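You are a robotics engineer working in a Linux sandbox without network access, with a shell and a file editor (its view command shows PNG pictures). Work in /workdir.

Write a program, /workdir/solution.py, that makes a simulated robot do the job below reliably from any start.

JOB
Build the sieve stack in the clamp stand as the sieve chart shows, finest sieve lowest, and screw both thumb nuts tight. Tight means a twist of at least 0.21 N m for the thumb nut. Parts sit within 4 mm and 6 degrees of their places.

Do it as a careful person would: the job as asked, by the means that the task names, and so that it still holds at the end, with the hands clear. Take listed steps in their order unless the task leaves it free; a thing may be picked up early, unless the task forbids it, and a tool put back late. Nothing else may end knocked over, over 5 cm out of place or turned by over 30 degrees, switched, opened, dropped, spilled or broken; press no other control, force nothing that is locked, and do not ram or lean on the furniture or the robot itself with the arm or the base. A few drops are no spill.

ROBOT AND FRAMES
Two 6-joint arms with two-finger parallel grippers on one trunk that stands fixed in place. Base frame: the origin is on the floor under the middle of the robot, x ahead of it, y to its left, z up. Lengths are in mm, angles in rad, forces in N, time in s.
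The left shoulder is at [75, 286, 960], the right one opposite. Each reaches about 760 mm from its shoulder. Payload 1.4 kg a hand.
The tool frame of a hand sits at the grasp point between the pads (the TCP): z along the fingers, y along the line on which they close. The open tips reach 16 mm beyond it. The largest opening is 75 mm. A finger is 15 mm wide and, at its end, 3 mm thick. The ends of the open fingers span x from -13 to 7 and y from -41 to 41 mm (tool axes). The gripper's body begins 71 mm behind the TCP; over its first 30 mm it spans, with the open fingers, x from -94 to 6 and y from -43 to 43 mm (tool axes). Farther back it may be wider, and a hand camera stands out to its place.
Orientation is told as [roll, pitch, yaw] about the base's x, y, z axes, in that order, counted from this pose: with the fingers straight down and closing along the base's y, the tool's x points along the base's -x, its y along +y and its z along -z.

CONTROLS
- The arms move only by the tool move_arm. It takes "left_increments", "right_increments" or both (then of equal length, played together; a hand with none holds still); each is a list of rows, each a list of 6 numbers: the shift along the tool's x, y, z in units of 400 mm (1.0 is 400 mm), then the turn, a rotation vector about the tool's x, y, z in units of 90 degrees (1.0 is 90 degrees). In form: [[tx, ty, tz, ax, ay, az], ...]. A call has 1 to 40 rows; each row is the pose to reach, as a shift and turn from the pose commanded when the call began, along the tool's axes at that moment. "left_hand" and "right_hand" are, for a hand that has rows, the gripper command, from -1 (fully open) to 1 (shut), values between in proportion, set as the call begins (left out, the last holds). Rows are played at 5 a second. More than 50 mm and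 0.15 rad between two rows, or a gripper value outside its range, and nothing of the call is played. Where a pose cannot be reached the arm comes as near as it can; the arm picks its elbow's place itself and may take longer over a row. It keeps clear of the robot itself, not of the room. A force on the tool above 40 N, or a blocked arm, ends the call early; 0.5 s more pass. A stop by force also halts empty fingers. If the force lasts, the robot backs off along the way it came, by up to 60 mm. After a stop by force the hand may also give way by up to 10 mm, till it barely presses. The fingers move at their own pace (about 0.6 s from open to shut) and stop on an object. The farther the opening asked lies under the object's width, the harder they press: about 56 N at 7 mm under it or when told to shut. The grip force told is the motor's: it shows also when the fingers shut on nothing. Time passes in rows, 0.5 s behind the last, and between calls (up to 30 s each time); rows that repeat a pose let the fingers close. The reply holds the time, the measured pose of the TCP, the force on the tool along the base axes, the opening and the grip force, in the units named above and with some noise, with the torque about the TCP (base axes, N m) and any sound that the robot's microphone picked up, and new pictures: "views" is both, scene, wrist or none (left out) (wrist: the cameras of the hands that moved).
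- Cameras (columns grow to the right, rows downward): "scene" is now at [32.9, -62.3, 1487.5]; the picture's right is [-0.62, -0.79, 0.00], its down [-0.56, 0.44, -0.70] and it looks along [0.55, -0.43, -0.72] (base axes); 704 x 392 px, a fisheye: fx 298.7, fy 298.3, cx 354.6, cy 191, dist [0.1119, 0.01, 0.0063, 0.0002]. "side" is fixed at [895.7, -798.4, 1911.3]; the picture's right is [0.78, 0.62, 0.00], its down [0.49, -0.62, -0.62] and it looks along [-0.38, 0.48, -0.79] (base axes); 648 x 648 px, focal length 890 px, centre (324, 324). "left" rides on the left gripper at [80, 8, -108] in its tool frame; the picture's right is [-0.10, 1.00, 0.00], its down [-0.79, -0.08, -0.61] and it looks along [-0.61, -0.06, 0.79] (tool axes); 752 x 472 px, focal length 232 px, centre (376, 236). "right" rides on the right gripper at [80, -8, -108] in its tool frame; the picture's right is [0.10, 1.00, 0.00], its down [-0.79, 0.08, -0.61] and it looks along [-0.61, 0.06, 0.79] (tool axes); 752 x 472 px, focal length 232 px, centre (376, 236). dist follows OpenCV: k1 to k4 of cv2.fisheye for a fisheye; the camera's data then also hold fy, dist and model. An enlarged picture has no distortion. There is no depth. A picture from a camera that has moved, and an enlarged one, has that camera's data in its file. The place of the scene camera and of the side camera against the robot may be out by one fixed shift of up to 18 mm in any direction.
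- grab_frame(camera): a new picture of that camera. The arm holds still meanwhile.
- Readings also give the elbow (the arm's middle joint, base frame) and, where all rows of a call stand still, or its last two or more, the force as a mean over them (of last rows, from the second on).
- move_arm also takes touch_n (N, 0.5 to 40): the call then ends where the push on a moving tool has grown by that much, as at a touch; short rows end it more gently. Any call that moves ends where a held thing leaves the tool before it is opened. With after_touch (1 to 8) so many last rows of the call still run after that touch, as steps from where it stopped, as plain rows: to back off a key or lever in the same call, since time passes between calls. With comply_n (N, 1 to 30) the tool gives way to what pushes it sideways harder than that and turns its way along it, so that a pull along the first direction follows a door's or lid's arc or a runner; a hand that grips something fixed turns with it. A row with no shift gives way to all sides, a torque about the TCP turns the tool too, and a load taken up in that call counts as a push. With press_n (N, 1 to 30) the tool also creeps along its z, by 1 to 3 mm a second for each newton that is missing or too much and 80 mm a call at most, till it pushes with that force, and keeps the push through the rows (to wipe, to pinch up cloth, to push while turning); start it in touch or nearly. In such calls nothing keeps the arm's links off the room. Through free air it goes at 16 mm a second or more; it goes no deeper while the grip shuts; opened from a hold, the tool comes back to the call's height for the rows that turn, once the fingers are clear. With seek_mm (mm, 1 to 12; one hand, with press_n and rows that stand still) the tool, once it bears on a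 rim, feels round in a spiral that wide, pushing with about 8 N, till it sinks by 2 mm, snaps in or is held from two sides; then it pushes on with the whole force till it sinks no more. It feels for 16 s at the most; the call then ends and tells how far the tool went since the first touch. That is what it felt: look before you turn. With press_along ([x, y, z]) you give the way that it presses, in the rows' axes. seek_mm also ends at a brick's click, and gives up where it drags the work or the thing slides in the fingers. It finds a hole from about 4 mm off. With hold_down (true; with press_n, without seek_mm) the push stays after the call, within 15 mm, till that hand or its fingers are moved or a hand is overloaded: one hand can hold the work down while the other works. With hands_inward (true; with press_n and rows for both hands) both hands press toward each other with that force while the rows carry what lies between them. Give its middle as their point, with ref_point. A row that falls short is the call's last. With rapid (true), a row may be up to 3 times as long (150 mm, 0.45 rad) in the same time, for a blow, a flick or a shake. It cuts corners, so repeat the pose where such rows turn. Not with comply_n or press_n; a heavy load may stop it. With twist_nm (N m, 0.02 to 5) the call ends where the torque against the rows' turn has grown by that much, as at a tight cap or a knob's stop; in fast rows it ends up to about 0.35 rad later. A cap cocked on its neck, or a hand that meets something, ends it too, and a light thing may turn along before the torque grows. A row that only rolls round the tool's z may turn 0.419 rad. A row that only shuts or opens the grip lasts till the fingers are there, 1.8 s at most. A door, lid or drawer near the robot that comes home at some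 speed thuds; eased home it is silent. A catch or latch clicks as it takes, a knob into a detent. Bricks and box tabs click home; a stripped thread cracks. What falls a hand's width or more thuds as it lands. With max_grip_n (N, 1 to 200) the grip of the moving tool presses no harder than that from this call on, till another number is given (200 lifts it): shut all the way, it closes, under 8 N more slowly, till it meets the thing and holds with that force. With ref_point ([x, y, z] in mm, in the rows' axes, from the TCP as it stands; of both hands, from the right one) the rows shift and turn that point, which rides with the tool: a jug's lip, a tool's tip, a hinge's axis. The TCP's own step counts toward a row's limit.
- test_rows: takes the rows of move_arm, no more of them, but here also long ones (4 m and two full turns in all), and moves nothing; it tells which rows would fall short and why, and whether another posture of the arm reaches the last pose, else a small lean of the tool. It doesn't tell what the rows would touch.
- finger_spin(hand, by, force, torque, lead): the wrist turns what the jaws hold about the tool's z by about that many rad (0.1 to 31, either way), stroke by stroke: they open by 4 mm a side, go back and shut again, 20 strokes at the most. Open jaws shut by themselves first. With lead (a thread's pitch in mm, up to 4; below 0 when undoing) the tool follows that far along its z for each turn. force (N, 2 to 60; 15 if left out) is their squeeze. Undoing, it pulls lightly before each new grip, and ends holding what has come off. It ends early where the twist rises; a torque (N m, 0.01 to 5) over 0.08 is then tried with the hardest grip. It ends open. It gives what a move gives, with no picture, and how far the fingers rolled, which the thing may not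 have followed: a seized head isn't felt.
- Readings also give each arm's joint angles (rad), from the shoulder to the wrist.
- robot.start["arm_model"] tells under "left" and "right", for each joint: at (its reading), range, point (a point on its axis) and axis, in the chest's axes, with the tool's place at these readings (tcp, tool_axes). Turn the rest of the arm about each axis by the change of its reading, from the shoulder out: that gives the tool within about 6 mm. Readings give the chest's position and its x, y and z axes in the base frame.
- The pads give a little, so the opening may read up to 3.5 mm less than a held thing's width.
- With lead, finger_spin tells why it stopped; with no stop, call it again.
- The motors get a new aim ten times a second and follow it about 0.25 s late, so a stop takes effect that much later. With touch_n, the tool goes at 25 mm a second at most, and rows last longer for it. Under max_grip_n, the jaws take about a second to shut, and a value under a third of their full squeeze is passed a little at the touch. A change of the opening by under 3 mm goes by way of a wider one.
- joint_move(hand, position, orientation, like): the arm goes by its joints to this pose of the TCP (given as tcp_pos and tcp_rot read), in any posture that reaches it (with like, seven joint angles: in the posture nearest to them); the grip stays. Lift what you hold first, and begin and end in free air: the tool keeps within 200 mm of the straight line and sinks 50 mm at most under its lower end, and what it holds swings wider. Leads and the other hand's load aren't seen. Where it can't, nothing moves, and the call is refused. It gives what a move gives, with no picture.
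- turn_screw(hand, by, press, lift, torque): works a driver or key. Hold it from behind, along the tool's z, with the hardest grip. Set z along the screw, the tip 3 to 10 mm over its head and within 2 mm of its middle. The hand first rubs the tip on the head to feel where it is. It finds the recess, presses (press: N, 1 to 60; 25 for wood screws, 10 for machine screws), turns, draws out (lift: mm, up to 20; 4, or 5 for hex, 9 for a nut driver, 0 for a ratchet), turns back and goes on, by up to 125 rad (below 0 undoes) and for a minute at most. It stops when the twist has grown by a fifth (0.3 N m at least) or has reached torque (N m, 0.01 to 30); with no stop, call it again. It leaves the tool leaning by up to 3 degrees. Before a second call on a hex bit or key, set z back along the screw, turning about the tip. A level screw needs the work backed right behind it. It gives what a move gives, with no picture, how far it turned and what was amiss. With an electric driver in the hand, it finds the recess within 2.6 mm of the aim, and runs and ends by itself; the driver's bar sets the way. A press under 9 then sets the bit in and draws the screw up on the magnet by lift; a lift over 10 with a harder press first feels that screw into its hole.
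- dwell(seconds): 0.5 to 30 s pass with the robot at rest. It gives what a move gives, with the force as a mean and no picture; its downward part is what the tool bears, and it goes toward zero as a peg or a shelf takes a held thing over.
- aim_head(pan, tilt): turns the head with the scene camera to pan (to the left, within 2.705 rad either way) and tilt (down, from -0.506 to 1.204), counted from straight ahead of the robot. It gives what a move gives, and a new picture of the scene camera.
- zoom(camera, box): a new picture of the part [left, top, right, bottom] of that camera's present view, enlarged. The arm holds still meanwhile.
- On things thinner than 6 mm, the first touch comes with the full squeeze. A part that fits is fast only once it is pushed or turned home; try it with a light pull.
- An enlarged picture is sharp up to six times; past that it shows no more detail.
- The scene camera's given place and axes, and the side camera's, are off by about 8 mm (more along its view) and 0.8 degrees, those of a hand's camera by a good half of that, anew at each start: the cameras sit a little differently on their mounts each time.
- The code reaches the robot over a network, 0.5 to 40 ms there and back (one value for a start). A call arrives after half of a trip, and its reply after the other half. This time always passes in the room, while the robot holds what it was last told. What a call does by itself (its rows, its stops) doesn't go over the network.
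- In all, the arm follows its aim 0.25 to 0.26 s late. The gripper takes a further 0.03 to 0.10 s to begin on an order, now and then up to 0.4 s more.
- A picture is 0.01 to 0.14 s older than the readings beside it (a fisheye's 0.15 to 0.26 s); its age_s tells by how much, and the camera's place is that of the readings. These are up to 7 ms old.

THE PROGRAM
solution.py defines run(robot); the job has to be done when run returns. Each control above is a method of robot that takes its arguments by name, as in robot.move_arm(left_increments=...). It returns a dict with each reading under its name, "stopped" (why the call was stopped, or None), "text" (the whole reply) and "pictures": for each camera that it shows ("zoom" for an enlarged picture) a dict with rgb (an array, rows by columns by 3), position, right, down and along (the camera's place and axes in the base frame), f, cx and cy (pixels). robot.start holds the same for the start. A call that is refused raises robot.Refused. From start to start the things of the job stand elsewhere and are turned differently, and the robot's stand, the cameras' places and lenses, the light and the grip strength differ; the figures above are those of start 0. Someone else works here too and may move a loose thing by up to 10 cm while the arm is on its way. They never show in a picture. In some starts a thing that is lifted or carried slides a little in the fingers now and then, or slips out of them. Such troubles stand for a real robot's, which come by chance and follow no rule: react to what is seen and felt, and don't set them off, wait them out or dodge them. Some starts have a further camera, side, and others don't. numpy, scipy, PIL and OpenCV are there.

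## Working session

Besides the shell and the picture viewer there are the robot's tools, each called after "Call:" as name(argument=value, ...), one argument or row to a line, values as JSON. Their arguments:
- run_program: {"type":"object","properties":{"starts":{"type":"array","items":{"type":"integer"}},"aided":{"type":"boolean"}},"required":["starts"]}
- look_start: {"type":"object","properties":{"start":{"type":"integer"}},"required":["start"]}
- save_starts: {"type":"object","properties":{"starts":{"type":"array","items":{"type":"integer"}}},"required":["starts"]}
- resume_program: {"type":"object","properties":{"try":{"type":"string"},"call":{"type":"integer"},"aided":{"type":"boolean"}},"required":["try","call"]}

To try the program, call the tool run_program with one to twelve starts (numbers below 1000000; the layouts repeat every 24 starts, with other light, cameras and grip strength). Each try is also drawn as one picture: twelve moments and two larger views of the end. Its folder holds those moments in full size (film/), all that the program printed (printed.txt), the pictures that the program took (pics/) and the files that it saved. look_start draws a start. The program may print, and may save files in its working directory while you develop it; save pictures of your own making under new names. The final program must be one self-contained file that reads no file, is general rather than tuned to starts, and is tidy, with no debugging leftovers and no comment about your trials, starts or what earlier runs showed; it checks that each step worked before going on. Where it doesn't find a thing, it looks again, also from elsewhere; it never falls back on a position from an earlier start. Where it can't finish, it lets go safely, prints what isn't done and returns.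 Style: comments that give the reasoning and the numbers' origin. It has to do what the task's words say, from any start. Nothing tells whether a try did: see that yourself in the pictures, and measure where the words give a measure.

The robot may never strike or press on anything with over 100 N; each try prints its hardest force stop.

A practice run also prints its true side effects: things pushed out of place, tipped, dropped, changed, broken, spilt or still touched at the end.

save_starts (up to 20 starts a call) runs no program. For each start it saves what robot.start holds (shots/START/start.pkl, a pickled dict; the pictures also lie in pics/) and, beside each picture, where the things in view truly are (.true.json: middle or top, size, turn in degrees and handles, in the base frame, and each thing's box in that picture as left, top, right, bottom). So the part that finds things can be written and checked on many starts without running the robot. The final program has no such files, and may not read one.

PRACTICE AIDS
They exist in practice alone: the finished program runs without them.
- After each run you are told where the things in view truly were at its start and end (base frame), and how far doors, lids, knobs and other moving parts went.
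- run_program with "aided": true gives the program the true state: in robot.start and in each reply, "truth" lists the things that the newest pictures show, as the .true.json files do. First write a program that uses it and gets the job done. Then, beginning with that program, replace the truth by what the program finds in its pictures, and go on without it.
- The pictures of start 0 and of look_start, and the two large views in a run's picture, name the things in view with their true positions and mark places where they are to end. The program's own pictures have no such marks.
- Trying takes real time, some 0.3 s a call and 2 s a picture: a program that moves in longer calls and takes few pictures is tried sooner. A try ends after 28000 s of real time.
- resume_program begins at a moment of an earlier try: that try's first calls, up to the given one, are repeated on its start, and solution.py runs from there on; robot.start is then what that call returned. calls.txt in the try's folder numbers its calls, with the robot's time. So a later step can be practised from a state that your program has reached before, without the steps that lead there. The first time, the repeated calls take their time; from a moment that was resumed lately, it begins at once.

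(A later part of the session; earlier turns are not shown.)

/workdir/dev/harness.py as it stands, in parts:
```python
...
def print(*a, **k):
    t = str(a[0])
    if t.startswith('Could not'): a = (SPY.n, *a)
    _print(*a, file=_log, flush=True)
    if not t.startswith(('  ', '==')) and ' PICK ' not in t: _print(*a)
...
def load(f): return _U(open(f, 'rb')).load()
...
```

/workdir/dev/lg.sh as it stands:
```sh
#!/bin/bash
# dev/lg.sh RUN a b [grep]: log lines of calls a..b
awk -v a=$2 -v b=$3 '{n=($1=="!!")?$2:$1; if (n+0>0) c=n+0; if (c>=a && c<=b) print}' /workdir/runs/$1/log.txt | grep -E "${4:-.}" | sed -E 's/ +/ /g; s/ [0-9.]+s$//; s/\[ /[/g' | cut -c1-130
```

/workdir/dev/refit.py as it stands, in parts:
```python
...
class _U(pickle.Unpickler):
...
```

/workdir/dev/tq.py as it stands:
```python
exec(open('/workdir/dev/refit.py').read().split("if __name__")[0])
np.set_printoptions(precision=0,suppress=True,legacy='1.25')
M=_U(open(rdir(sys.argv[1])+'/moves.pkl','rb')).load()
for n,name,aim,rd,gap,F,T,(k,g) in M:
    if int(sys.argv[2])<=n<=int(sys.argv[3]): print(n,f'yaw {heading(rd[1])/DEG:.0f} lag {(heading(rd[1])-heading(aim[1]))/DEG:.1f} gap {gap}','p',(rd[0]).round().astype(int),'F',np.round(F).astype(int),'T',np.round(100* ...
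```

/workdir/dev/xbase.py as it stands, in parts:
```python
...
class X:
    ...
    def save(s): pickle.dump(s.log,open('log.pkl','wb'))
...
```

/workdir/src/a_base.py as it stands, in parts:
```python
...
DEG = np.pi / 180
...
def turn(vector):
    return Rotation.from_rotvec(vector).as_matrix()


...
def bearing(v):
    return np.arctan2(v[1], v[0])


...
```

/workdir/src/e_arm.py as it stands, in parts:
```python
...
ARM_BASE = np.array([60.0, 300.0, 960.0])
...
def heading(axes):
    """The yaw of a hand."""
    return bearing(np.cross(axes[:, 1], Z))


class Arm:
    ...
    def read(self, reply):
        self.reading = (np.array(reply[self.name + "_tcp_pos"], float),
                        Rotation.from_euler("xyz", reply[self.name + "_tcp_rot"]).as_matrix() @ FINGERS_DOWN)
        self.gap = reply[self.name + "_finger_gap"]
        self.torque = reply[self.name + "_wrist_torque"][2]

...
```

```bash
cd /workdir && dev/lg.sh 041_start179 498 545 | cut -c1-110; echo; dev/lg.sh 041_start183 488 504| cut -c1-110; echo;  dev/lg.sh 041_start185 728 745| cut -c1-110
```

```text
 498 NUT r3 s0.77 d [0.1 0.1 -0. ] a [0. -0. -0.]
 498 miss [-1. -0.3 11.8] lean 0.1 gap 26.5 true [-0.2 0.4 11.5] tilt 0 yaw 95.0 stand [515.0, -40.0] -90.0 0
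 500 ASM r7 s0.70 d [-0.1 0.4 -0.1] a [0.1 0. 0.1] top [-0.7 1.5]
 501 NUT r3 s0.76 d [-0. -0. 0.] a [-0. -0. -0.]
 501 miss [-0.2 0. 11.9] lean 0.0 gap 26.5 true [0.8 0.4 11.5] tilt 0 yaw 95.0 stand [515.0, -40.0] -90.0 0
 503 lowered [0. 0.6 1. ] cmd [2.5 2. 4.1]
 504 ASM r7 s0.69 d [-1.1 0.3 1.7] a [0.1 -0.1 -0.3] top [-0.6 1.5]
 505 NUT r3 s0.71 d [0.1 0.2 -0. ] a [0.1 -0.1 -0. ]
 505 miss [0.4 0.3 0.4] lean 0.0 gap 26.5 true [-0.2 0.4 -0.5] tilt 0 yaw 95.0 stand [515.0, -40.0] -90.0 0
 508 ASM r12 s0.71 d [0.7 -0.3 -1.1] a [-0.1 0.1 -0.1] top [-0.6 1.6]
 508 NUT r6 s0.82 d [-1.1 -0.5 0.5] a [0.1 -0.2 -0. ]
== checkpoint 508 t 699 wall 1192
508 t=699 PICK nut [415.3 -196.5 788.2] right tilt 46 yaw 16/36 ease 14
 511 NUT r25 s0.68 d [3.9 0.3 1.1] a [-0.2 -0.6 -0. ]
 513 NUT r7 s0.61 d [-2.9 0.3 -1.5] a [-0.2 0.5 -0. ]
 515 NUT r5 s0.73 d [-0.3 0.8 -0.1] a [-0. 0. -0.]
 516 NUT r5 s0.74 d [-0.3 -0.1 -0.3] a [-0. 0.1 -0. ]
 !! 519 stopped in row 6 (right hand): the held thing left the tool; the commanded pose is now the measured on
520 Could not fit the nut: the right hand has lost its hold.
 534 ASM r45 s0.57 d [11.9 -6.3 -18.7] a [0.3 -0.9 -0.3] top [-0.6 1.5]
 535 ASM r10 s0.61 d [2.6 -0. -1.4] a [0. 1.9 0.1] top [-0.8 1.2]
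 538 ASM r45 s0.66 d [7.3 -1.9 -11.8] a [2.3 0.3 -0.2] top [-0.8 1.4]
 539 ASM r10 s0.67 d [-1.3 0.2 -0.9] a [0.1 -0. -0.3] top [-0.8 1.5]
 539 survey 1 of 1 bench 788.2 [506.6 -31.1 788.2]
539 t=753 PICK nut [402.7 -261. 788.2] right tilt 50 yaw 6/36 ease 13
 542 NUT r25 s0.38 d [19.5 -6.5 -7.5] a [-1.5 -0.1 0. ]
 542 NUT r55 s0.46 d [7.8 -8. -2.8] a [-1.4 -1.2 -0. ]
542 Could not fit the nut: the nut is not where it was seen before.

 488 NUT r3 s0.88 d [0.1 0. 0. ] a [-0. -0. -0.]
 488 miss [-0. -0.4 2.8] lean 0.2 gap 26.1 true [0.2 0.4 2.5] tilt 0 yaw -50.0 stand [565.0, 10.0] -90.0 0
 491 ASM r12 s0.77 d [-1.7 2.5 -0.6] a [-0. -0. 0.2] top [1. 0.1]
 491 NUT r6 s0.85 d [-1.3 -0.7 0.4] a [0. -0.2 -0. ]
== checkpoint 491 t 679 wall 1226
491 t=679 PICK nut [464.2 -252.2 787.6] right tilt 50 yaw 7/53 ease 14
 494 NUT r25 s0.65 d [-2.9 4.8 -0.5] a [0.7 0.5 0. ]
 496 NUT r7 s0.63 d [-1. 1.5 0.2] a [0.2 0. 0. ]
 498 NUT r5 s0.77 d [0.2 -0.2 -0.4] a [-0.1 -0.1 0. ]
 499 NUT r5 s0.78 d [-0.2 -0.1 -0.1] a [-0. 0. -0.]
 !! 502 stopped in row 6 (right hand): the held thing left the tool; the commanded pose is now the measured on
503 Could not fit the nut: the right hand has lost its hold.

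 728 ASM r12 s0.65 d [1.5 1.5 -1.3] a [-0.1 -0. 0. ] top [2.5 -0.8]
 728 SLEEVE r6 s0.71 d [1. -0.2 0.2] a [-0.2 -0.2 0. ]
== checkpoint 728 t 999 wall 1927
728 t=999 PICK nut [549.9 -316.4 767.3] right tilt 46 yaw -2/26 ease 14
 732 NUT r25 s0.68 d [7.6 -8.6 -0.8] a [-1.8 -1.3 -0. ]
 734 NUT r7 s0.56 d [-1. -1.2 -0.2] a [-0.4 0.1 -0. ]
 736 NUT r5 s0.69 d [-0.6 -0.4 -0.2] a [0.3 0.1 0. ]
 738 NUT r5 s0.63 d [0. -0.3 1.2] a [0. -0. -0.]
 742 NUT r6 s0.77 d [-1.9 0.1 -2.6] a [0. 0.3 -0. ]
 held gap 26.2 hold [12. 0.1 16.8] offset [-14.4 0.9 21.5] skew [-2. 4.2 1.1]
 !! 743 stopped in row 10 (right hand): the held thing left the tool; the commanded pose is now the measured o
744 Could not fit the nut: the right hand has lost its hold.
```

```bash
cd /workdir && export OMP_NUM_THREADS=1; ls runs/041_start179 | grep -v "^f0" | head -40 | tr '\n' ' '; ls runs/041_start179/pics | tail -3; cat dev/fs.py; dev/lg.sh 041_start183 523 530 | cut -c1-110;  dev/lg.sh 041_start185 280 286 | cut -c1-110; dev/lg.sh 041_start185 760 822 'PICK|surv|Could'| cut -c1-110
```

```text
calls.txt film film.png fits.pkl log.txt moves.pkl pics printed.txt solution.py state0022.pkl state0061.pkl state0095.pkl state0125.pkl state0157.pkl state0184.pkl state0216.pkl state0245.pkl state0276.pkl state0381.pkl state0423.pkl state0472.pkl state0508.pkl 771_zoom.png
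773_zoom.json
773_zoom.png
# dev/fs.py RUN ncols scale calls... -> /tmp/s.png (overlay pictures)
import sys,glob
from PIL import Image,ImageDraw
d=glob.glob(f'/workdir/runs/{sys.argv[1]}*')[0] if '_' not in sys.argv[1] else '/workdir/runs/'+sys.argv[1]; nc=int(sys.argv[2]); s=float(sys.argv[3]); N=[]
A=sorted(int(f[-8:-4]) for f in glob.glob(d+'/f[0-9]*.jpg'))
for a in sys.argv[4:]:
    N+=[n for n in A if int(a.split('-')[0])<=n<=int(a.split('-')[-1])]
w,h=int(752*s),int(472*s); W=Image.new('RGB',(w*min(nc,len(N)),h*((len(N)+nc-1)//nc)))
for k,n in enumerate(N):
    im=Image.open(f'{d}/f{n:04d}.jpg').resize((w,h),Image.LANCZOS); ImageDraw.Draw(im).text((4,4),str(n),fill=(255,255,0)); W.paste(im,(w*(k%nc),h*(k//nc)))
W.save('/tmp/s.png')
 525 NUT r25 s0.50 d [-6.7 9.9 -5. ] a [1.6 1.9 0. ]
 525 NUT r55 s0.51 d [-6.9 9.9 -4.9] a [1.8 2.1 0. ]
 527 NUT r7 s0.38 d [0.3 0.7 -0.2] a [0.4 -0.2 0. ]
 527 NUT r20 s0.38 d [0.3 0.7 -0.2] a [0.5 -0.2 0. ]
527 Could not fit the nut: the nut is not where it was seen before.
 282 LID r6 s0.57 d [1.1 -0.6 -0.3] a [-0.1 0. 0. ]
 held gap 22.5 hold [14. 0.1 22.8] offset [-15.1 4.9 20. ] skew [-3. 3.6 0.8]
 !! 283 stopped in row 8 (right hand): the held thing left the tool; the commanded pose is now the measured on
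284 Could not fit the lid: the right hand has lost its hold.
 775 survey 1 of 2 bench 767.3 [578. 9.9 767.3]
775 t=1075 PICK nut [489.5 -314.5 767.3] right tilt 50 yaw -2/26 ease 13
820 Could not fit the nut: the nut is not to be seen.
```

```bash
cd /workdir && python3 dev/fs.py 041_start179 3 0.5 513 542 578; cp /tmp/s.png /tmp/a.png; python3 dev/fs.py 041_start183 3 0.5 525 527 552; python3 - <<'E'
from PIL import Image
import glob
a,b=Image.open('/tmp/a.png'),Image.open('/tmp/s.png')
W=Image.new('RGB',(a.width,a.height*2)); W.paste(a,(0,0)); W.paste(b,(0,a.height)); W.save('/tmp/s.png')
print(sorted(glob.glob('/workdir/runs/041_start185/film/*')))
E
```

```text
['/workdir/runs/041_start185/film/00_0s.png', '/workdir/runs/041_start185/film/01_52s.png', '/workdir/runs/041_start185/film/02_119s.png', '/workdir/runs/041_start185/film/03_182s.png', '/workdir/runs/041_start185/film/04_291s.png', '/workdir/runs/041_start185/film/05_456s.png', '/workdir/runs/041_start185/film/06_604s.png', '/workdir/runs/041_start185/film/07_754s.png', '/workdir/runs/041_start185/film/08_912s.png', '/workdir/runs/041_start185/film/09_1087s.png', '/workdir/runs/041_start185/film/10_1293s.png', '/workdir/runs/041_start185/film/11_1512s.png']
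```

View /tmp/s.png

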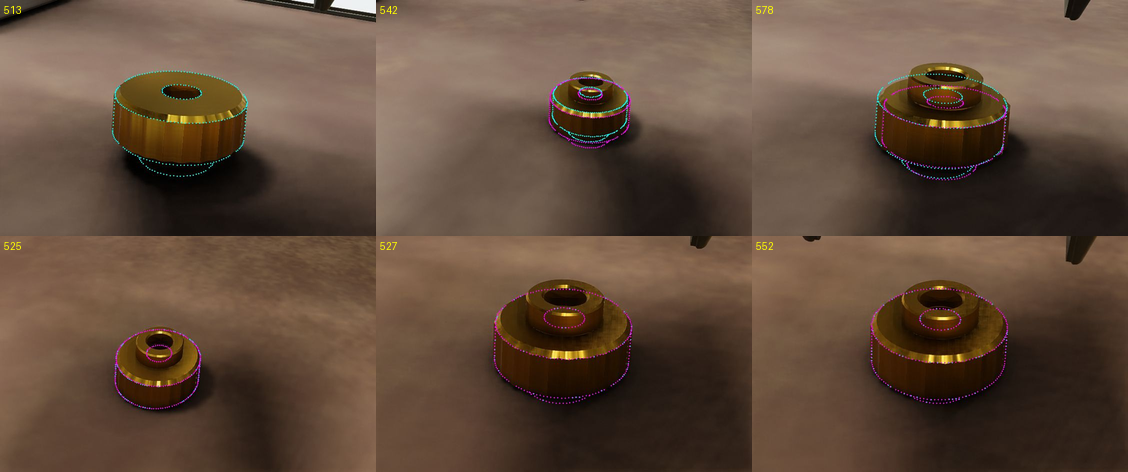

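```bash
cd /workdir && export OMP_NUM_THREADS=1; python3 dev/tq.py 041_start173 1016 1046 | cut -c1-100; echo; python3 dev/tq.py 041_start181 858 905 | awk 'NR<5||NR>7'| grep "gap 2"| cut -c1-100; echo;  python3 dev/tq.py 041_start174 938 974 | awk 'NR%3==0' | cut -c1-100; dev/lg.sh 041_start173 1016 1046 'ASM r15'
```

```text
1016 yaw 83 lag 0.8 gap 26.6 p [ 445  -46 1025] F [3 0 0] T [ 3 -1  4]
1017 yaw 82 lag 6.1 gap 26.6 p [ 443  -48 1017] F [ 5  3 18] T [22 18  9]
1018 yaw 76 lag 5.4 gap 26.6 p [ 441  -49 1017] F [ 4  2 21] T [15 14 11]
1019 yaw 67 lag 4.3 gap 26.6 p [ 440  -48 1015] F [ 7  2 20] T [ 6 24 17]
1021 yaw 67 lag -0.1 gap 26.6 p [ 444  -47 1027] F [-5 -6  4] T [-13   5   0]
1022 yaw 68 lag 0.2 gap 46.1 p [ 444  -45 1028] F [ 0 -1  1] T [-3  7 -1]
1025 yaw 87 lag -0.8 gap 46.1 p [ 447  -49 1025] F [-3  0 -1] T [ 0  0 -1]
1026 yaw 79 lag 0.8 gap 46.1 p [ 444  -48 1027] F [ 3  0 -1] T [0 5 2]
1028 yaw 59 lag 0.9 gap 46.1 p [ 444  -48 1025] F [2 0 0] T [-4  3  4]
1030 yaw 39 lag 1.2 gap 46.1 p [ 444  -49 1028] F [3 0 0] T [-4  1  2]
1032 yaw 18 lag 0.8 gap 46.1 p [ 440  -49 1028] F [-2 -2 -1] T [ 0 -1  1]
1034 yaw -3 lag 0.9 gap 46.1 p [ 439  -48 1026] F [-2 -2  0] T [ 3 -3  4]
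1036 yaw -23 lag 0.6 gap 46.1 p [ 436  -46 1024] F [-1 -4  0] T [1 3 5]
1038 yaw 80 lag 0.8 gap 46.1 p [ 445  -47 1024] F [ 3  1 -1] T [1 2 1]
1040 yaw 79 lag 0.7 gap 26.8 p [ 445  -47 1025] F [0 0 0] T [ -5 -15   5]
1041 yaw 78 lag 5.7 gap 26.8 p [ 443  -50 1016] F [ 4  3 16] T [27 -6  9]
1042 yaw 70 lag 4.7 gap 26.8 p [ 440  -51 1016] F [ 4  1 19] T [20  9 17]
1044 yaw 71 lag 0.3 gap 26.8 p [ 444  -50 1026] F [-4 -6  2] T [-20   1   5]
1045 yaw 71 lag 0.1 gap 46.0 p [ 446  -48 1029] F [ 0 -1  0] T [-3  3 -3]

858 yaw 16 lag 0.5 gap 26.5 p [ 477  -21 1007] F [ 0 -3  1] T [1 2 8]
859 yaw 15 lag 7.1 gap 26.5 p [ 476  -20 1000] F [ 2 -2 18] T [ 14 -16  13]
860 yaw 10 lag 6.7 gap 26.5 p [474 -20 997] F [ 5 -3 19] T [29  0 20]
862 yaw 3 lag 6.1 gap 26.5 p [473 -20 996] F [ 6 -3 20] T [32 10 17]
870 yaw -28 lag 3.1 gap 26.5 p [470 -19 988] F [ 6 -4 20] T [11 -2 22]
872 yaw -34 lag 2.1 gap 26.5 p [472 -18 989] F [ 6 -6 18] T [  0 -13  38]
874 yaw -38 lag 0.9 gap 26.5 p [471 -19 988] F [ 4 -6 17] T [ -1 -15  33]
876 yaw -39 lag 0.3 gap 26.5 p [ 473  -25 1001] F [ 3 -4  0] T [ 5 17 29]
897 yaw 17 lag 0.5 gap 26.7 p [ 479  -24 1006] F [-1  1  0] T [ -1 -17   8]
898 yaw 16 lag 6.9 gap 26.7 p [476 -24 999] F [ 3 -1 18] T [ 19 -11  25]
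899 yaw 14 lag 7.0 gap 26.7 p [474 -25 997] F [ 5 -4 18] T [22 22 42]
901 yaw 12 lag 6.8 gap 26.7 p [474 -25 996] F [ 4 -4 18] T [23 12 39]
903 yaw 12 lag -0.3 gap 26.5 p [ 478  -28 1004] F [ 0  1 -1] T [-3 -6 18]

940 yaw 70 lag 6.7 gap 26.3 p [ 572 -147 1004] F [ 4  1 19] T [15 24 13]
943 yaw 50 lag 5.5 gap 26.3 p [ 569 -148 1002] F [ 4  2 20] T [-5 18 17]
947 yaw 27 lag 2.9 gap 26.3 p [ 566 -146  997] F [ 5  2 20] T [-2 10 18]
953 yaw 5 lag -1.7 gap 26.3 p [ 566 -145  996] F [ 5  0 18] T [ 8 -8 19]
959 yaw -18 lag -4.3 gap 26.2 p [ 569 -143 1001] F [ 3 -1 19] T [ 7  2 18]
965 yaw -38 lag -5.9 gap 26.2 p [ 569 -143 1006] F [ 0 -2 21] T [ -5 -14  22]
971 yaw -47 lag -5.2 gap 26.2 p [ 570 -142 1009] F [-1 -2 21] T [-10 -14  19]
 1020 ASM r15 s0.68 d [-5.7 -6. -11.4] a [-1.4 2.3 -4. ] top [-0.9 -0.3]
 1043 ASM r15 s0.63 d [-2.9 -7.2 -10.8] a [-1.8 2.1 -5.7] top [-0.7 0.1]
```

```bash
cd /workdir && dev/lg.sh 041_start191 10 62 | cut -c1-150; python3 dev/tq.py 041_start191 52 61
```

```text
 13 FINGERTIPS r20 s0.94 d [5.2 7.1 -7.3] a [0. 0.2 -0.1]
 15 STAND r45 s0.64 d [-10.3 -23.1 -2. ] a [-2. -4. -0.7]
 16 STAND r10 s0.62 d [-0.7 -0. -0.7] a [-0.1 0.1 0. ]
 18 FINGERTIPS r20 s0.92 d [-0.6 5.6 9.2] a [0.3 -0.3 -0.2]
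 21 STAND r45 s0.65 d [-2.6 -2.3 -15.4] a [-1.8 -1.4 1.7]
 22 STAND r10 s0.64 d [0. -0.8 -0. ] a [0.1 0.5 1.1]
 22 survey 13 of 13 bench 795.4 [519.8 14.8 795.4]
== checkpoint 22 t 46 wall 261
22 t=46 PICK pan [532. 156.7 795.4] left tilt 42 yaw -17/-12 ease 12
 26 SIEVE r25 s0.62 d [6. 8.9 6.2] a [2. -1. 0.]
 28 SIEVE r7 s0.60 d [-0.4 3. -0.3] a [0.3 0.2 0. ]
 30 SIEVE r5 s0.64 d [-0.3 -0.6 -0.9] a [-0.1 0. -0. ]
 32 SIEVE r5 s0.63 d [-0.1 0.6 0.7] a [-0. 0. -0.]
 36 SIEVE r6 s0.75 d [-2.6 -0.1 -2.1] a [0.1 -0.3 0. ]
 held gap 35.4 hold [19.1 0.1 20.4] offset [-10.1 -10.8 -7.4] skew [-0.1 4.5 0.6]
 38 STAND r20 s0.64 d [6.1 2.7 5.1] a [0.2 -0.7 -0.2]
 38 SIEVE r5 s0.66 d [1.1 -0.1 -0.5] a [-0. -0.4 -0. ]
 41 STAND r7 s0.49 d [0.9 2. 1.7] a [0.5 0.6 -0.1]
 41 STAND r20 s0.51 d [0.8 1.9 1.8] a [0.5 1. 0.2]
 41 SIEVE r3 s0.76 d [-0.5 0. 0.2] a [-0. -0.2 0. ]
 41 miss [-1.4 -2.7 15.7] lean 0.7 gap 35.6 true [-1. -2.2 15. ] tilt 1 yaw -149.0 stand [515.0, 10.0] -90.0 0
 44 STAND r7 s0.47 d [1.4 -0.4 1. ] a [-0.2 0.5 -0.4]
 44 STAND r20 s0.50 d [1.6 -0.3 0.9] a [-0.3 0.6 -0.4]
 44 SIEVE r3 s0.78 d [-0.1 0. -0. ] a [-0.1 -0.1 -0. ]
 44 miss [-1.7 0.7 9.7] lean 0.8 gap 35.8 true [-0. 0.8 9. ] tilt 0 yaw -149.0 stand [515.0, 10.0] -90.0 0
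 48 STAND r7 s0.53 d [-2.1 -0.6 -1.2] a [0.3 -0.2 0.4]
 48 STAND r20 s0.49 d [-1.8 -0.5 -1.1] a [0.3 -1.2 0.2]
 48 SIEVE r3 s0.78 d [0.2 -0. -0.1] a [-0. -0.2 0. ]
 48 miss [1.8 0.6 11.8] lean 0.2 gap 35.8 true [2. 0.8 12. ] tilt 1 yaw -149.0 stand [515.0, 10.0] -90.0 0
 52 STAND r7 s0.51 d [-0.9 -1.6 0.4] a [-0.1 -0.1 -0.1]
 52 STAND r20 s0.51 d [-0.9 -1.6 0.4] a [-0.1 -0.1 -0.1]
 52 SIEVE r3 s0.78 d [0. -0. -0.] a [-0. -0.1 -0. ]
 52 miss [1. 1.8 10. ] lean 0.1 gap 35.9 true [1. 1.8 10. ] tilt 0 yaw -149.0 stand [515.0, 10.0] -90.0 0
 54 STAND r7 s0.48 d [0.7 0.4 0.2] a [0.1 0.1 -0.9]
 54 STAND r20 s0.48 d [0.8 0.4 0.2] a [0. 0.1 -0.9]
 54 SIEVE r3 s0.75 d [0.1 0. -0.1] a [-0. -0.1 0. ]
 54 miss [-0.9 -1. 9.9] lean 0.3 gap 35.9 true [-0. -1.2 10. ] tilt 0 yaw -149.0 stand [515.0, 10.0] -90.0 0
 56 lowered [0.2 -1.1 2.7] cmd [2.7 0.6 -2.3]
 57 STAND r7 s0.53 d [2.6 2.7 -1.7] a [-0.1 0.3 0.7]
 57 STAND r20 s0.53 d [2.4 2.6 -1.5] a [-0. 0.4 0.6]
 57 SIEVE r3 s0.75 d [0.2 -0. -0.1] a [-0. -0.2 0. ]
 57 miss [-1.9 -4.1 5.3] lean 0.7 gap 35.6 true [-0. -4.2 5. ] tilt 0 yaw -150.0 stand [515.0, 10.0] -90.0 0
 !! 58 stopped in row 3 (left hand): the force on the tool passed its limit at 40 N (the readings are from after the stop); the co
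61 Could not fit the pan: the left arm was stopped (stopped in row 3 (left hand): the force on the tool passed its limit at 40 N (
53 yaw -14 lag -0.6 gap 35.9 p [510  -3 841] F [-1  2 -1] T [-4 -6 -5]
55 yaw -14 lag 0.7 gap 35.6 p [512  -3 838] F [0 0 0] T [-1  3  2]
56 yaw -14 lag 0.1 gap 35.6 p [512  -3 835] F [-2  2  5] T [-8 10 -5]
60 yaw -14 lag 0.0 gap 35.8 p [514   2 844] F [ 1 -2 -2] T [-1 -3 -1]
61 yaw -14 lag -0.6 gap 35.8 p [435  22 848] F [ 2 -1 -2] T [ 2  3 -1]
```

```bash
cd /workdir && export OMP_NUM_THREADS=1 OPENBLAS_NUM_THREADS=1; cat > dev/pinf.py <<'E'
# net force under the pin, by arm and heading relative to the arm's plane
exec(open('/workdir/dev/refit.py').read().split("if __name__")[0])
np.set_printoptions(precision=1,suppress=True,legacy='1.25',linewidth=200)
import re,glob,collections
T=collections.defaultdict(list); A=collections.defaultdict(list)
for d in [g for r in sys.argv[1:] for g in sorted(glob.glob(f'/workdir/runs/{r}*'))]:
    M=_U(open(d+'/moves.pkl','rb')).load(); R=[int(l.split()[0]) for l in open(d+'/log.txt') if 'rehearsed' in l]
    for m in M:
        n,name,aim,rd,gap,F,Tq,(k,g)=m
        if R and n>R[0] and 23<gap<30 and F[2]>7 and k==2:
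            r=max(x for x in R if x<n); reh=[x for x in M if x[0]<r and x[1]==name][-6:]
            ys=[heading(x[3][1]) for x in reh][::-1]; y=heading(rd[1])
            art=np.array([np.interp(y,ys,[x[5][i] for x in reh][::-1]) for i in range(3)])
            b=bearing(rd[0]-ARM_BASE*(1,1 if name=='left' else -1,1)); Rm=turn(-Z*b)
            drop=(rd[0]-aim[0])[2]
            key=(name[0],'hi' if F[2]>16.5 else 'lo',int(round((y-b)/DEG/20))*20)
            T[key].append(Rm@(np.array(F)-art)); A[key].append(Rm@art)
for k in sorted(T): print(k,len(T[k]),np.mean(T[k],0),np.std(T[k],0),'art',np.mean(A[k],0),np.std(A[k],0))
E
python3 dev/pinf.py 040 041
```

```text
('l', 'hi', -60) 67 [ 1.4  0.1 20.7] [1.9 1.1 0.9] art [-2.2 -1.4 -0.4] [0.9 0.8 0.5]
('l', 'hi', -40) 60 [ 3.1 -0.5 20.4] [2.1 1.1 0.9] art [-2.8 -0.7 -0.3] [0.9 0.5 0.5]
('l', 'hi', -20) 65 [ 6.3 -1.  19.2] [1.6 1.  1.1] art [-2.8 -0.3 -0.4] [0.7 0.4 0.5]
('l', 'hi', 0) 77 [ 5.5 -0.4 18.6] [1.5 0.9 1. ] art [ 0.5 -0.3  0.2] [1.7 0.5 0.4]
('l', 'hi', 20) 80 [ 3.4  0.7 18.8] [1.6 0.7 0.9] art [ 2.9 -0.7  0.3] [0.6 0.4 0.3]
('l', 'hi', 40) 70 [ 1.8  1.4 18.7] [1.3 0.8 1. ] art [ 3.2 -1.2  0.4] [0.7 0.6 0.4]
('l', 'hi', 60) 8 [ 1.9  1.  18.6] [1.  0.5 0.8] art [ 2.9 -1.8  0.3] [0.5 0.2 0.2]
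('l', 'lo', -80) 5 [ 2.1 -2.2 12.5] [1.1 1.6 1.1] art [-1.8 -1.5 -0.8] [0. 0. 0.]
('l', 'lo', -60) 125 [ 3.9 -0.1 12.9] [1.8 1.4 1.3] art [-3.8 -1.7 -0.8] [0.8 0.4 0.5]
('l', 'lo', -40) 200 [ 3.3  0.1 13.1] [1.7 1.4 1.2] art [-3.5 -1.1 -0.8] [0.7 0.4 0.4]
('l', 'lo', -20) 212 [ 3.  -0.1 13.2] [2.6 1.4 1.6] art [-2.9 -0.5 -0.5] [0.9 0.5 0.4]
('l', 'lo', 0) 223 [ 2.3 -0.1 11.6] [2.7 1.  1.4] art [ 0.8 -0.5 -0.2] [1.8 0.5 0.4]
('l', 'lo', 20) 234 [ 1.   0.5 11.3] [1.8 0.8 1.1] art [ 3.4 -0.8 -0. ] [0.6 0.5 0.4]
('l', 'lo', 40) 211 [ 0.3  0.9 10.9] [1.6 0.8 1.3] art [ 3.5 -1.2  0.3] [0.7 0.6 0.4]
('l', 'lo', 60) 72 [-0.9  1.7 10.2] [2.1 1.  1.5] art [ 3.2 -1.8  0.4] [0.6 0.3 0.3]
('r', 'hi', -60) 16 [ 1.5 -0.6 20.4] [0.9 0.9 0.8] art [-2.2 -0.9 -0.3] [0.5 0.4 0.6]
('r', 'hi', -40) 10 [ 3.8 -1.8 19.5] [2.4 1.2 0.8] art [-2.5 -0.4 -0.5] [0.3 0.3 0.5]
('r', 'hi', -20) 17 [ 5.8 -1.7 18.9] [1.2 1.  0.7] art [-2.2 -0.4 -0.8] [0.5 0.5 0.3]
('r', 'hi', 0) 18 [ 4.3 -0.7 19.6] [0.9 0.9 0.9] art [ 0.5 -0.5 -0.3] [1.3 0.2 0.5]
('r', 'hi', 20) 27 [ 2.9  0.  19.3] [1.3 1.  0.8] art [ 2.3 -1.   0.1] [0.5 0.4 0.3]
('r', 'hi', 40) 23 [ 2.3  0.8 19.1] [1.5 1.  0.9] art [ 2.7 -1.2  0.2] [0.6 0.4 0.4]
('r', 'hi', 60) 10 [ 1.1  1.7 18.5] [0.6 0.5 0.6] art [ 3.4 -1.9  0.2] [0.2 0.1 0.1]
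('r', 'lo', -80) 4 [ 3.5 -0.5 11.3] [0.3 0.5 0.8] art [-2.6 -2.6  0.1] [0.2 0.5 0.2]
('r', 'lo', -60) 66 [ 3.5  0.3 13. ] [2.  0.9 1.5] art [-3.1 -2.2 -0.8] [0.9 0.5 0.8]
('r', 'lo', -40) 95 [ 2.8 -0.3 12.6] [2.1 1.1 1.2] art [-2.6 -1.  -0.4] [0.4 0.5 0.5]
('r', 'lo', -20) 95 [ 3.4 -0.5 12.7] [2.4 0.8 1.6] art [-2.4 -0.5 -0.6] [0.7 0.5 0.5]
('r', 'lo', 0) 107 [ 2.7 -0.2 11.5] [1.7 0.8 1.5] art [ 1.1 -0.3 -0.3] [1.5 0.6 0.5]
('r', 'lo', 20) 100 [ 1.9  0.5 11.3] [1.4 0.9 1.4] art [ 2.8 -0.6  0.1] [0.6 0.5 0.5]
('r', 'lo', 40) 90 [ 1.4  1.  10.9] [1.6 0.9 1.3] art [ 2.9 -1.3  0.3] [1.  0.5 0.5]
('r', 'lo', 60) 50 [ 0.4  2.  10.1] [2.5 1.6 1.1] art [ 2.8 -1.9  0.4] [1.3 0.7 0.4]
```

```bash
cd /workdir && export OMP_NUM_THREADS=1; dev/lg.sh 041_start191 62 133 'PICK|miss|lower|!!|surv|Could'| sed 's/gap [0-9.]*//; s/stand.*//' | cut -c1-110; python3 dev/tq.py 041_start191 124 132; grep -E "^ *(58|129|130)[ :.]" runs/041_start191/calls.txt | cut -c1-300; dev/lg.sh 041_start191 180 263 'PICK|miss|lower|!!|held|Could'| sed 's/gap [0-9.]*//; s/stand.*//' | cut -c1-110;
```

```text
 72 lowered [7.1 -1.1 20.3] cmd [-0.9 -0.7 -0.9]
 92 survey 13 of 13 bench 795.4 [519.8 14.9 795.4]
92 t=182 PICK pan [539.3 155.6 795.4] left tilt 46 yaw -52/-8 ease 12
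 112 miss [0.6 -2.2 16.4] lean 1.3  true [-0. -2.1 16. ] tilt 1 yaw -107.0 
 114 miss [0.1 0.2 12.5] lean 0.1  true [-0. -0.1 12. ] tilt 0 yaw -107.0 
 116 lowered [0.2 -0.7 -0.7] cmd [2.5 -0.6 2.1]
 117 miss [-1.9 -0.5 0.6] lean 0.3  true [1. -0.1 0. ] tilt 0 yaw -107.0 
121 t=248 PICK 0.125 mm sieve [400.7 160.3 795.4] left tilt 42 yaw -22/-8 ease 13
 !! 131 stopped in row 1 (left hand): the force on the tool passed its limit at 40 N (the readings are from af
132 Could not fit the 0.125 mm sieve: the left arm was stopped (stopped in row 1 (left hand): the force on the
125 yaw -23 lag 0.4 gap 14.7 p [389 143 842] F [-1  0  0] T [1 4 4]
127 yaw -23 lag 0.3 gap 14.7 p [390 143 813] F [-1  0  3] T [3 3 2]
129 yaw -23 lag 0.9 gap 14.7 p [393 142 813] F [-1  1  3] T [0 1 4]
58 124.7 s move_arm
129 257.5 s move_arm
130 257.5 s zoom
 183 miss [-1.4 -2.4 13.2] lean 0.7  true [-1.8 -3. 12. ] tilt 1 yaw 82.0 
 187 miss [-0.5 -0.3 9.6] lean 0.2  true [0.2 -1. 9. ] tilt 0 yaw 82.0 
 189 lowered [-0.1 -0.8 -1.1] cmd [3.8 -3. 4.4]
 190 miss [0.7 0.7 0.5] lean 0.3  true [1.2 0. 0. ] tilt 0 yaw 82.0 
194 t=369 PICK 0.25 mm sieve [457.9 -315.2 795.4] right tilt 38 yaw -2/8 ease 15
 held  hold [17.3 0. 20.6] offset [1.1 -5.6 -21. ] skew [2.5 0.1 -1.7]
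 222 miss [4.9 -0.7 20. ] lean 1.0  true [5. -0.9 20. ] tilt 1 yaw 173.0 
 227 miss [6.7 2.3 16.4] lean 1.1  true [7. 2.1 16. ] tilt 1 yaw 172.0 
 232 miss [6.2 2.6 18.5] lean 1.3  true [6. 3.1 19. ] tilt 1 yaw 172.0 
 237 miss [2.5 2.7 16.5] lean 0.9  true [3. 3.1 16. ] tilt 1 yaw 172.0 
 242 miss [4.4 3.9 16.6] lean 1.2  true [5. 4.1 16. ] tilt 1 yaw 173.0 
 247 miss [4.8 2.5 17.1] lean 1.1  true [5. 2.1 16. ] tilt 1 yaw 173.0 
 252 miss [5. 2.1 17.4] lean 1.1  true [5. 2.1 17. ] tilt 1 yaw 173.0 
 257 miss [6.5 3.3 17.3] lean 1.3  true [7. 3.1 17. ] tilt 1 yaw 173.0 
 262 miss [7.7 5.3 20.5] lean 2.0  true [8. 5.1 21. ] tilt 2 yaw 172.0 
263 Could not fit the 0.25 mm sieve: the 0.25 mm sieve does not come to rest over its seat.
```

```bash
cd /workdir && export OMP_NUM_THREADS=1; dev/lg.sh 041_start191 122 131 | cut -c1-100; dev/lg.sh 041_start191 195 228 'SIEVE|ASM' | cut -c1-100; python3 dev/tq.py 041_start191 205 232; cat dev/mv.py | cut -c1-250; python3 dev/fs.py 041_start191 3 0.5 57 126 130 222 227 262
```

```text
 124 SIEVE r25 s0.60 d [1.5 3.6 -1.5] a [1.3 -1.4 -0. ]
 126 SIEVE r7 s0.56 d [-0.9 0.1 -0.7] a [0.3 -0.2 0. ]
 128 SIEVE r5 s0.59 d [3.1 -1.4 0.1] a [-0.2 0.1 -0. ]
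 130 SIEVE r5 s0.60 d [0.2 0.1 0. ] a [-0. 0.1 -0. ]
 !! 131 stopped in row 1 (left hand): the force on the tool passed its limit at 40 N (the readings a
 198 SIEVE r25 s0.64 d [6.2 -1.6 -2.2] a [-0.7 0.6 -0. ]
 203 SIEVE r7 s0.55 d [-1.7 -0.4 0. ] a [0. 0.3 -0. ]
 205 SIEVE r5 s0.65 d [-0.2 0.5 -0.2] a [-0.1 0. -0. ]
 210 SIEVE r5 s0.65 d [-0.2 0.1 0.4] a [0. 0. 0.]
 214 SIEVE r6 s0.73 d [-1. -0. -1.2] a [-0.1 -0.4 -0. ]
 216 ASM r20 s0.67 d [3.4 0.5 -0.5] a [0.4 -0.5 0.2] top [-0.5 0.4]
 216 SIEVE r5 s0.65 d [0.7 0.1 -0.5] a [0. -0. 0.]
 222 ASM r7 s0.64 d [-1.8 1. 1.3] a [-0.4 0.4 -0.8] top [0.7 -0.1]
 222 SIEVE r3 s0.77 d [-0.5 -0. 0.2] a [0.2 -0.3 -0. ]
 227 ASM r7 s0.65 d [-0.2 1.3 1.8] a [0.1 -0.3 -0.1] top [0.8 -0.1]
 227 SIEVE r3 s0.75 d [-0. -0. -0.] a [-0.1 -0.1 -0. ]
206 yaw -0 lag -0.6 gap 15.0 p [ 460 -321  800] F [ 0 -1 -2] T [-2 -3 -1]
207 yaw -1 lag -0.3 gap 15.0 p [ 460 -320  800] F [ 0  0 -1] T [2 7 3]
208 yaw -0 lag -0.9 gap 15.0 p [ 461 -320  801] F [ 2 -1 -1] T [-2  4 -1]
209 yaw -1 lag -0.6 gap 15.0 p [ 459 -320  800] F [ 2 -1 -1] T [-3 -4  0]
211 yaw -1 lag -0.6 gap 35.0 p [ 460 -320  801] F [ 0 -1  3] T [ 4 13  2]
212 yaw -1 lag -0.6 gap 35.0 p [ 460 -320  801] F [0 0 2] T [ 2 15  3]
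213 yaw -1 lag -0.4 gap 35.0 p [ 458 -321  854] F [ 0  0 -2] T [ 1 -6  0]
215 yaw 9 lag -0.4 gap 35.2 p [453   6 893] F [-1  1  1] T [-5  3  4]
217 yaw 9 lag -0.5 gap 35.2 p [455   9 889] F [0 0 0] T [-7  3  0]
218 yaw 9 lag -0.2 gap 35.2 p [455   9 888] F [ 0 -2 -1] T [-6  2  3]
219 yaw 9 lag -0.3 gap 35.2 p [455  10 888] F [ 1  1 -1] T [-5  3  0]
220 yaw 9 lag -0.5 gap 35.2 p [454  11 888] F [3 1 0] T [-6  5  0]
221 yaw 10 lag -1.1 gap 35.3 p [521  10 886] F [-3 -2 -1] T [ 2 -5 -4]
223 yaw 9 lag 0.2 gap 35.3 p [519  12 879] F [-2 -3 -1] T [4 0 3]
224 yaw 9 lag 0.0 gap 35.3 p [522  13 882] F [-2 -1 -2] T [-2  4  4]
225 yaw 9 lag -0.6 gap 35.3 p [522  16 883] F [ 1  0 -2] T [-3  5  1]
226 yaw 9 lag -0.5 gap 35.3 p [523  14 884] F [ 2  2 -2] T [-4 -1 -5]
228 yaw 9 lag 0.2 gap 35.4 p [522  17 887] F [ 3  2 -2] T [-2  2  4]
229 yaw 8 lag -0.4 gap 35.4 p [520  14 886] F [ 1  2 -1] T [ 1 -1  2]
230 yaw 9 lag -1.2 gap 35.4 p [521  15 886] F [-2 -1  0] T [-4  0 -4]
231 yaw 9 lag -0.6 gap 35.4 p [521  15 885] F [ 1  0 -1] T [-3 -6  2]
# dev/mv.py RUN a b : moves in joint space
exec(open('/workdir/dev/refit.py').read().split("if __name__")[0])
np.set_printoptions(precision=1,legacy='1.25')
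M=_U(open(rdir(sys.argv[1])+'/moves.pkl','rb')).load(); P={}
for n,a,aim,rd,gap,F,T,k in M:
    b=ARM_BASE*(1,1 if a=='left' else -1,1); qa,sa=posture(b,aim); qr,sr=posture(b,rd)
    if int(sys.argv[2])<=n<=int(sys.argv[3]): print(n,a[0],k,'dA',aim[0]-P[a][0][0],'dR',rd[0]-P[a][1][0],'dqA',np.int32(1e3*(qa-P[a][2])),'dqR',np.int32(1e3*(qr-P[a][3])),'lead',np.int32(1e3*(qa-qr)),round(sa))
    P[a]=aim,rd,qa,qr
```

View /tmp/s.png

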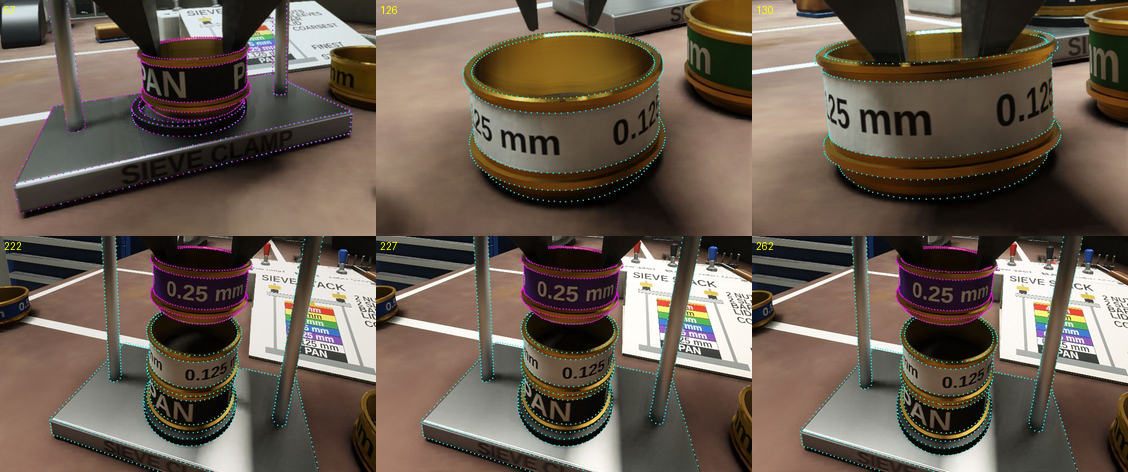

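```bash
cd /workdir && export OMP_NUM_THREADS=1; python3 dev/mv.py 041_start191 1 232 | grep -E "^[0-9]+ r" | sed -E 's/ +/ /g; s/\[ /[/g; s/dA.*dqR/dqR/' | cut -c1-120; echo;  python3 dev/mv.py 041_start191 23 192 | grep -E "^[0-9]+ l" | awk 'NR%6==0' | sed -E 's/ +/ /g; s/\[ /[/g; s/dA.*lead/lead/' | cut -c1-120
```

```text
33 l (1, 0.0) lead [1 7 -3 24 7 1] 189
42 l (2, 0.1) lead [0 0 4 -1 -5 8] 117
50 l (2, 0.1) lead [-2 0 -3 7 10 -8] 114
61 l (9, 0.1) lead [-2 -3 -20 8 9 -11] 178
67 l (2, 0.1) lead [2 3 -12 -1 4 -6] 177
73 l (1, 0.0) lead [0 -1 -2 10 -3 0] 180
95 l (21, 0.1) lead [0 2 -8 -2 -12 13] 161
105 l (1, 0.0) lead [-2 1 1 30 8 0] 172
115 l (2, 0.1) lead [2 4 -6 -3 4 0] 107
123 l (7, 0.0) lead [0 3 -10 20 -12 15] 282
135 l (2, 0.1) lead [-3 -4 9 -23 3 -2] 293
141 l (2, 0.1) lead [0 2 3 -31 0 2] 306
147 l (24, 0.2) lead [8 -3 11 -7 -9 17] 170
170 l (2, 0.0) lead [-2 -6 0 -23 7 -7] 311
180 l (8, 0.1) lead [-2 0 -3 -1 19 -8] 155
189 l (2, 0.1) lead [1 -1 -4 -15 -5 0] 107Traceback (most recent call last):
  File "/workdir/dev/mv.py", line 7, in <module>
    if int(sys.argv[2])<=n<=int(sys.argv[3]): print(n,a[0],k,'dA',aim[0]-P[a][0][0],'dR',rd[0]-P[a][1][0],'dqA',np.int32(1e3*(qa-P[a][2])),'dqR',np.int32(1e3*(qr-P[a][3])),'lead',np.int32(1e3*(qa-qr)),round(sa))
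                                                                         ~^^^
KeyError: 'left'
```

```bash
cd /workdir && export OMP_NUM_THREADS=1; python3 dev/mv.py 041_start191 190 246 | grep -E "^[0-9]+ r" | sed -E 's/ +/ /g; s/\[ /[/g; s/dA.*dqA/dqA/' | cut -c1-120; cat dev/simctl.py | head -40 | cut -c1-200
```

```text
195 r (1, 0.1) dqA [0 0 0 0 0 0] dqR [0 5 -3 5 0 -4] lead [-5 8 -6 0 -19 -21] 169
197 r (15, 0.2) dqA [884 387 328 -1390 19 -33] dqR [887 399 302 -1369 -14 -27] lead [-8 -2 18 -21 14 -26] 236
199 r (4, 0.1) dqA [2 101 9 -100 -24 -5] dqR [-2 93 22 -118 -7 -6] lead [-3 5 6 -3 -1 -25] 238
200 r (2, 0.0) dqA [1 -5 2 28 12 -2] dqR [3 1 -3 16 1 -6] lead [-5 -1 12 8 9 -22] 239
201 r (2, 0.1) dqA [-2 -4 2 -27 -1 10] dqR [-2 0 0 -7 0 1] lead [-5 -5 15 -11 7 -13] 239
202 r (2, 0.1) dqA [1 -1 2 27 2 -7] dqR [0 0 3 6 1 0] lead [-4 -6 14 8 8 -21] 240
204 r (5, 0.0) dqA [-1 90 35 -136 -6 4] dqR [1 83 34 -119 -1 0] lead [-7 0 15 -7 3 -15] 247
206 r (2, 0.1) dqA [0 -12 3 27 6 1] dqR [0 -2 1 12 1 0] lead [-6 -9 17 7 8 -13] 248
207 r (2, 0.0) dqA [0 0 2 -28 -10 0] dqR [1 0 0 -2 -3 1] lead [-8 -9 20 -18 1 -16] 249
208 r (2, 0.0) dqA [-1 -1 2 -1 11 -7] dqR [0 0 0 -5 1 -1] lead [-9 -9 22 -14 12 -22] 249
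209 r (2, 0.0) dqA [0 0 2 23 -2 6] dqR [-1 -1 7 -5 1 0] lead [-9 -8 16 13 8 -16] 250
211 r (1, 0.0) dqA [0 0 0 0 0 0] dqR [0 -2 1 -3 0 0] lead [-10 -5 15 17 8 -17] 250
212 r (1, 0.1) dqA [0 0 0 0 0 0] dqR [0 0 0 0 0 0] lead [-10 -5 15 17 8 -17] 250
213 r (6, 0.0) dqA [2 -155 -74 219 -5 1] dqR [-1 -152 -72 230 0 -1] lead [-6 -8 12 6 2 -14] 233
215 r (20, 0.1) dqA [803 332 -653 415 -370 528] dqR [790 339 -685 454 -368 512] lead [7 -15 44 -32 0 1] 110
217 r (2, 0.0) dqA [-1 -2 30 -53 12 3] dqR [0 0 29 -54 2 0] lead [6 -17 45 -31 9 4] 115
218 r (2, 0.0) dqA [2 -2 2 -2 -9 2] dqR [0 0 5 -6 0 0] lead [8 -20 43 -26 1 6] 115
219 r (2, 0.1) dqA [2 -2 2 -2 4 2] dqR [2 0 -1 1 0 0] lead [8 -22 47 -30 6 8] 115
220 r (2, 0.0) dqA [2 -2 2 -2 0 2] dqR [3 -2 6 -5 -1 5] lead [7 -23 43 -27 8 5] 116
221 r (7, 0.0) dqA [-99 214 -334 121 60 -104] dqR [-96 205 -332 105 58 -89] lead [4 -14 41 -11 11 -9] 67
223 r (2, 0.1) dqA [8 17 -10 13 -29 37] dqR [6 19 -13 12 -9 19] lead [6 -15 44 -10 -8 8] 66
224 r (2, 0.2) dqA [0 -12 0 -28 0 0] dqR [-1 0 -8 -3 -2 2] lead [8 -28 53 -35 -5 5] 66
225 r (2, 0.1) dqA [1 -1 0 -1 10 -9] dqR [3 0 -1 -1 0 0] lead [5 -30 55 -35 4 -3] 66
226 r (2, 0.1) dqA [-2 -1 0 0 0 2] dqR [-2 -2 2 -3 -1 0] lead [5 -29 53 -32 5 0] 66
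228 r (2, 0.1) dqA [4 -3 0 0 -10 12] dqR [3 -2 -3 0 1 4] lead [6 -30 55 -32 -6 7] 66
229 r (2, 0.2) dqA [-1 0 0 13 -2 -8] dqR [0 -6 12 1 -6 2] lead [5 -23 43 -20 -2 -4] 66
230 r (2, 0.0) dqA [0 12 0 -12 19 -9] dqR [0 3 -2 -4 1 -4] lead [4 -14 45 -28 15 -10] 66
231 r (2, 0.1) dqA [0 0 0 23 0 14] dqR [0 4 -5 7 2 0] lead [5 -19 51 -12 12 4] 66
233 r (2, 0.1) dqA [3 1 -3 -15 -3 2] dqR [4 0 -1 0 0 0] lead [4 -18 49 -28 9 6] 65
234 r (2, 0.1) dqA [-2 -2 0 11 1 0] dqR [-1 -1 10 -4 0 1] lead [3 -19 39 -12 11 4] 65
235 r (2, 0.1) dqA [0 3 0 11 0 -5] dqR [-1 0 0 4 2 -2] lead [5 -16 39 -6 10 2] 65
236 r (2, 0.1) dqA [1 0 0 -8 -11 9] dqR [-3 0 -4 4 0 0] lead [9 -16 44 -18 0 10] 65
238 r (2, 0.2) dqA [-7 4 -4 -17 23 -28] dqR [-2 4 -6 -7 8 -5] lead [4 -16 46 -29 14 -13] 65
239 r (2, 0.0) dqA [0 -8 0 27 -6 -2] dqR [0 -1 0 3 -1 -2] lead [4 -23 47 -5 8 -13] 65
240 r (2, 0.0) dqA [0 6 0 -10 5 0] dqR [0 1 0 0 0 0] lead [3 -18 46 -15 13 -13] 65
241 r (2, 0.0) dqA [0 -4 0 2 -2 0] dqR [0 -2 0 1 0 0] lead [3 -21 45 -14 10 -12] 65
243 r (2, 0.0) dqA [0 0 0 -7 3 -3] dqR [-1 2 -13 6 2 -4] lead [4 -25 59 -28 11 -11] 65
244 r (2, 0.0) dqA [0 -4 0 -10 -12 14] dqR [0 0 0 1 0 0] lead [4 -29 59 -40 0 1] 65
245 r (3, 0.1) dqA [0 1 0 -2 3 -3] dqR [0 0 0 -7 0 -2] lead [5 -27 59 -34 1 0] 65
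246 r (3, 0.0) dqA [0 0 0 19 -3 6] dqR [-1 -2 12 3 0 2] lead [7 -24 46 -18 -1 5] 65
exec(open('/workdir/dev/v.py').read())
def pose_of(base,q):
    out=ahead(q[0]); across=np.cross(Z,out)
    up,fore,link=(np.sin(a)*out+np.cos(a)*Z for a in (q[1],q[1]+q[2]-CRANK,q[1]+q[2]+q[3]))
    un=np.cross(across,link); z=np.cos(q[4])*link+np.sin(q[4])*across
    axes=turn(z*q[5])@np.c_[un,np.cross(z,un),z]
    return base+SHOULDER*out+UPPER_ARM*up+FOREARM*fore+WRIST*link+axes@(TCP_ASIDE,0,HAND),axes
B=ARM_BASE; D=np.array([1,5.5,1.5,13,9,9])*1e-3
rng=np.random.default_rng(0)
class Sim:
    def __init__(s,start):
        s.d=D*rng.uniform(.75,1.3,6); s.true_sag=rng.normal(0,1,6)*np.array([.7,3,5,4,1.5,1.5])*1e-3
        s.q=posture(B,start)[0]; s.aim=start; s.reading=start; s.n=0; s.sag=np.zeros(6); s.path=[]
    def play(s,aim):
        s.aim=aim; s.n+=1
        c=posture(B,(aim[0]+rng.normal(0,.55,3),turn(rng.normal(0,.0015,3))@aim[1]))[0]-s.true_sag
        s.q=np.clip(s.q,c-s.d,c+s.d); s.reading=pose_of(B,s.q); s.path.append(s.reading[0])
    def settle(s,goal,aside=1.,up=2.,tries=5):
        for _ in range(tries):
            lack=goal[0]-s.reading[0]
            if norm(lack[:2])<aside and abs(lack[2])<up and norm(turn_vector(goal[1]@s.reading[1].T))<1.2*DEG: break
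            s.nudge(goal)
    def lower(s,goal,step):
        for _ in range(40):
            above=(s.reading[0]-goal[0])[2]
            if above<.6: break
            s.nudge(moved(goal,(above-np.clip(above,2.5,step))*Z))
class A(Sim):
    kp,kr=.3,.75
    def nudge(s,goal):
        lack,rot=goal[0]-s.reading[0],turn_vector(goal[1]@s.reading[1].T)
        s.play((s.aim[0]+lack-s.kp*at_most(lack,5),turn(rot-s.kr*at_most(rot,DEG))@s.aim[1]))
class C(A): kp,kr=.3,.3
class C2(A): kp,kr=.5,.5
class F(Sim):
    g,w,k=.4,.003,1.
    def nudge(s,goal):
        want=posture(B,goal)[0]; lack=want-s.q
        s.play(pose_of(B,want+s.sag+s.k*D*np.tanh(lack/s.w))); s.sag+=s.g*(want-s.q)
class F2(F): g=.25
```

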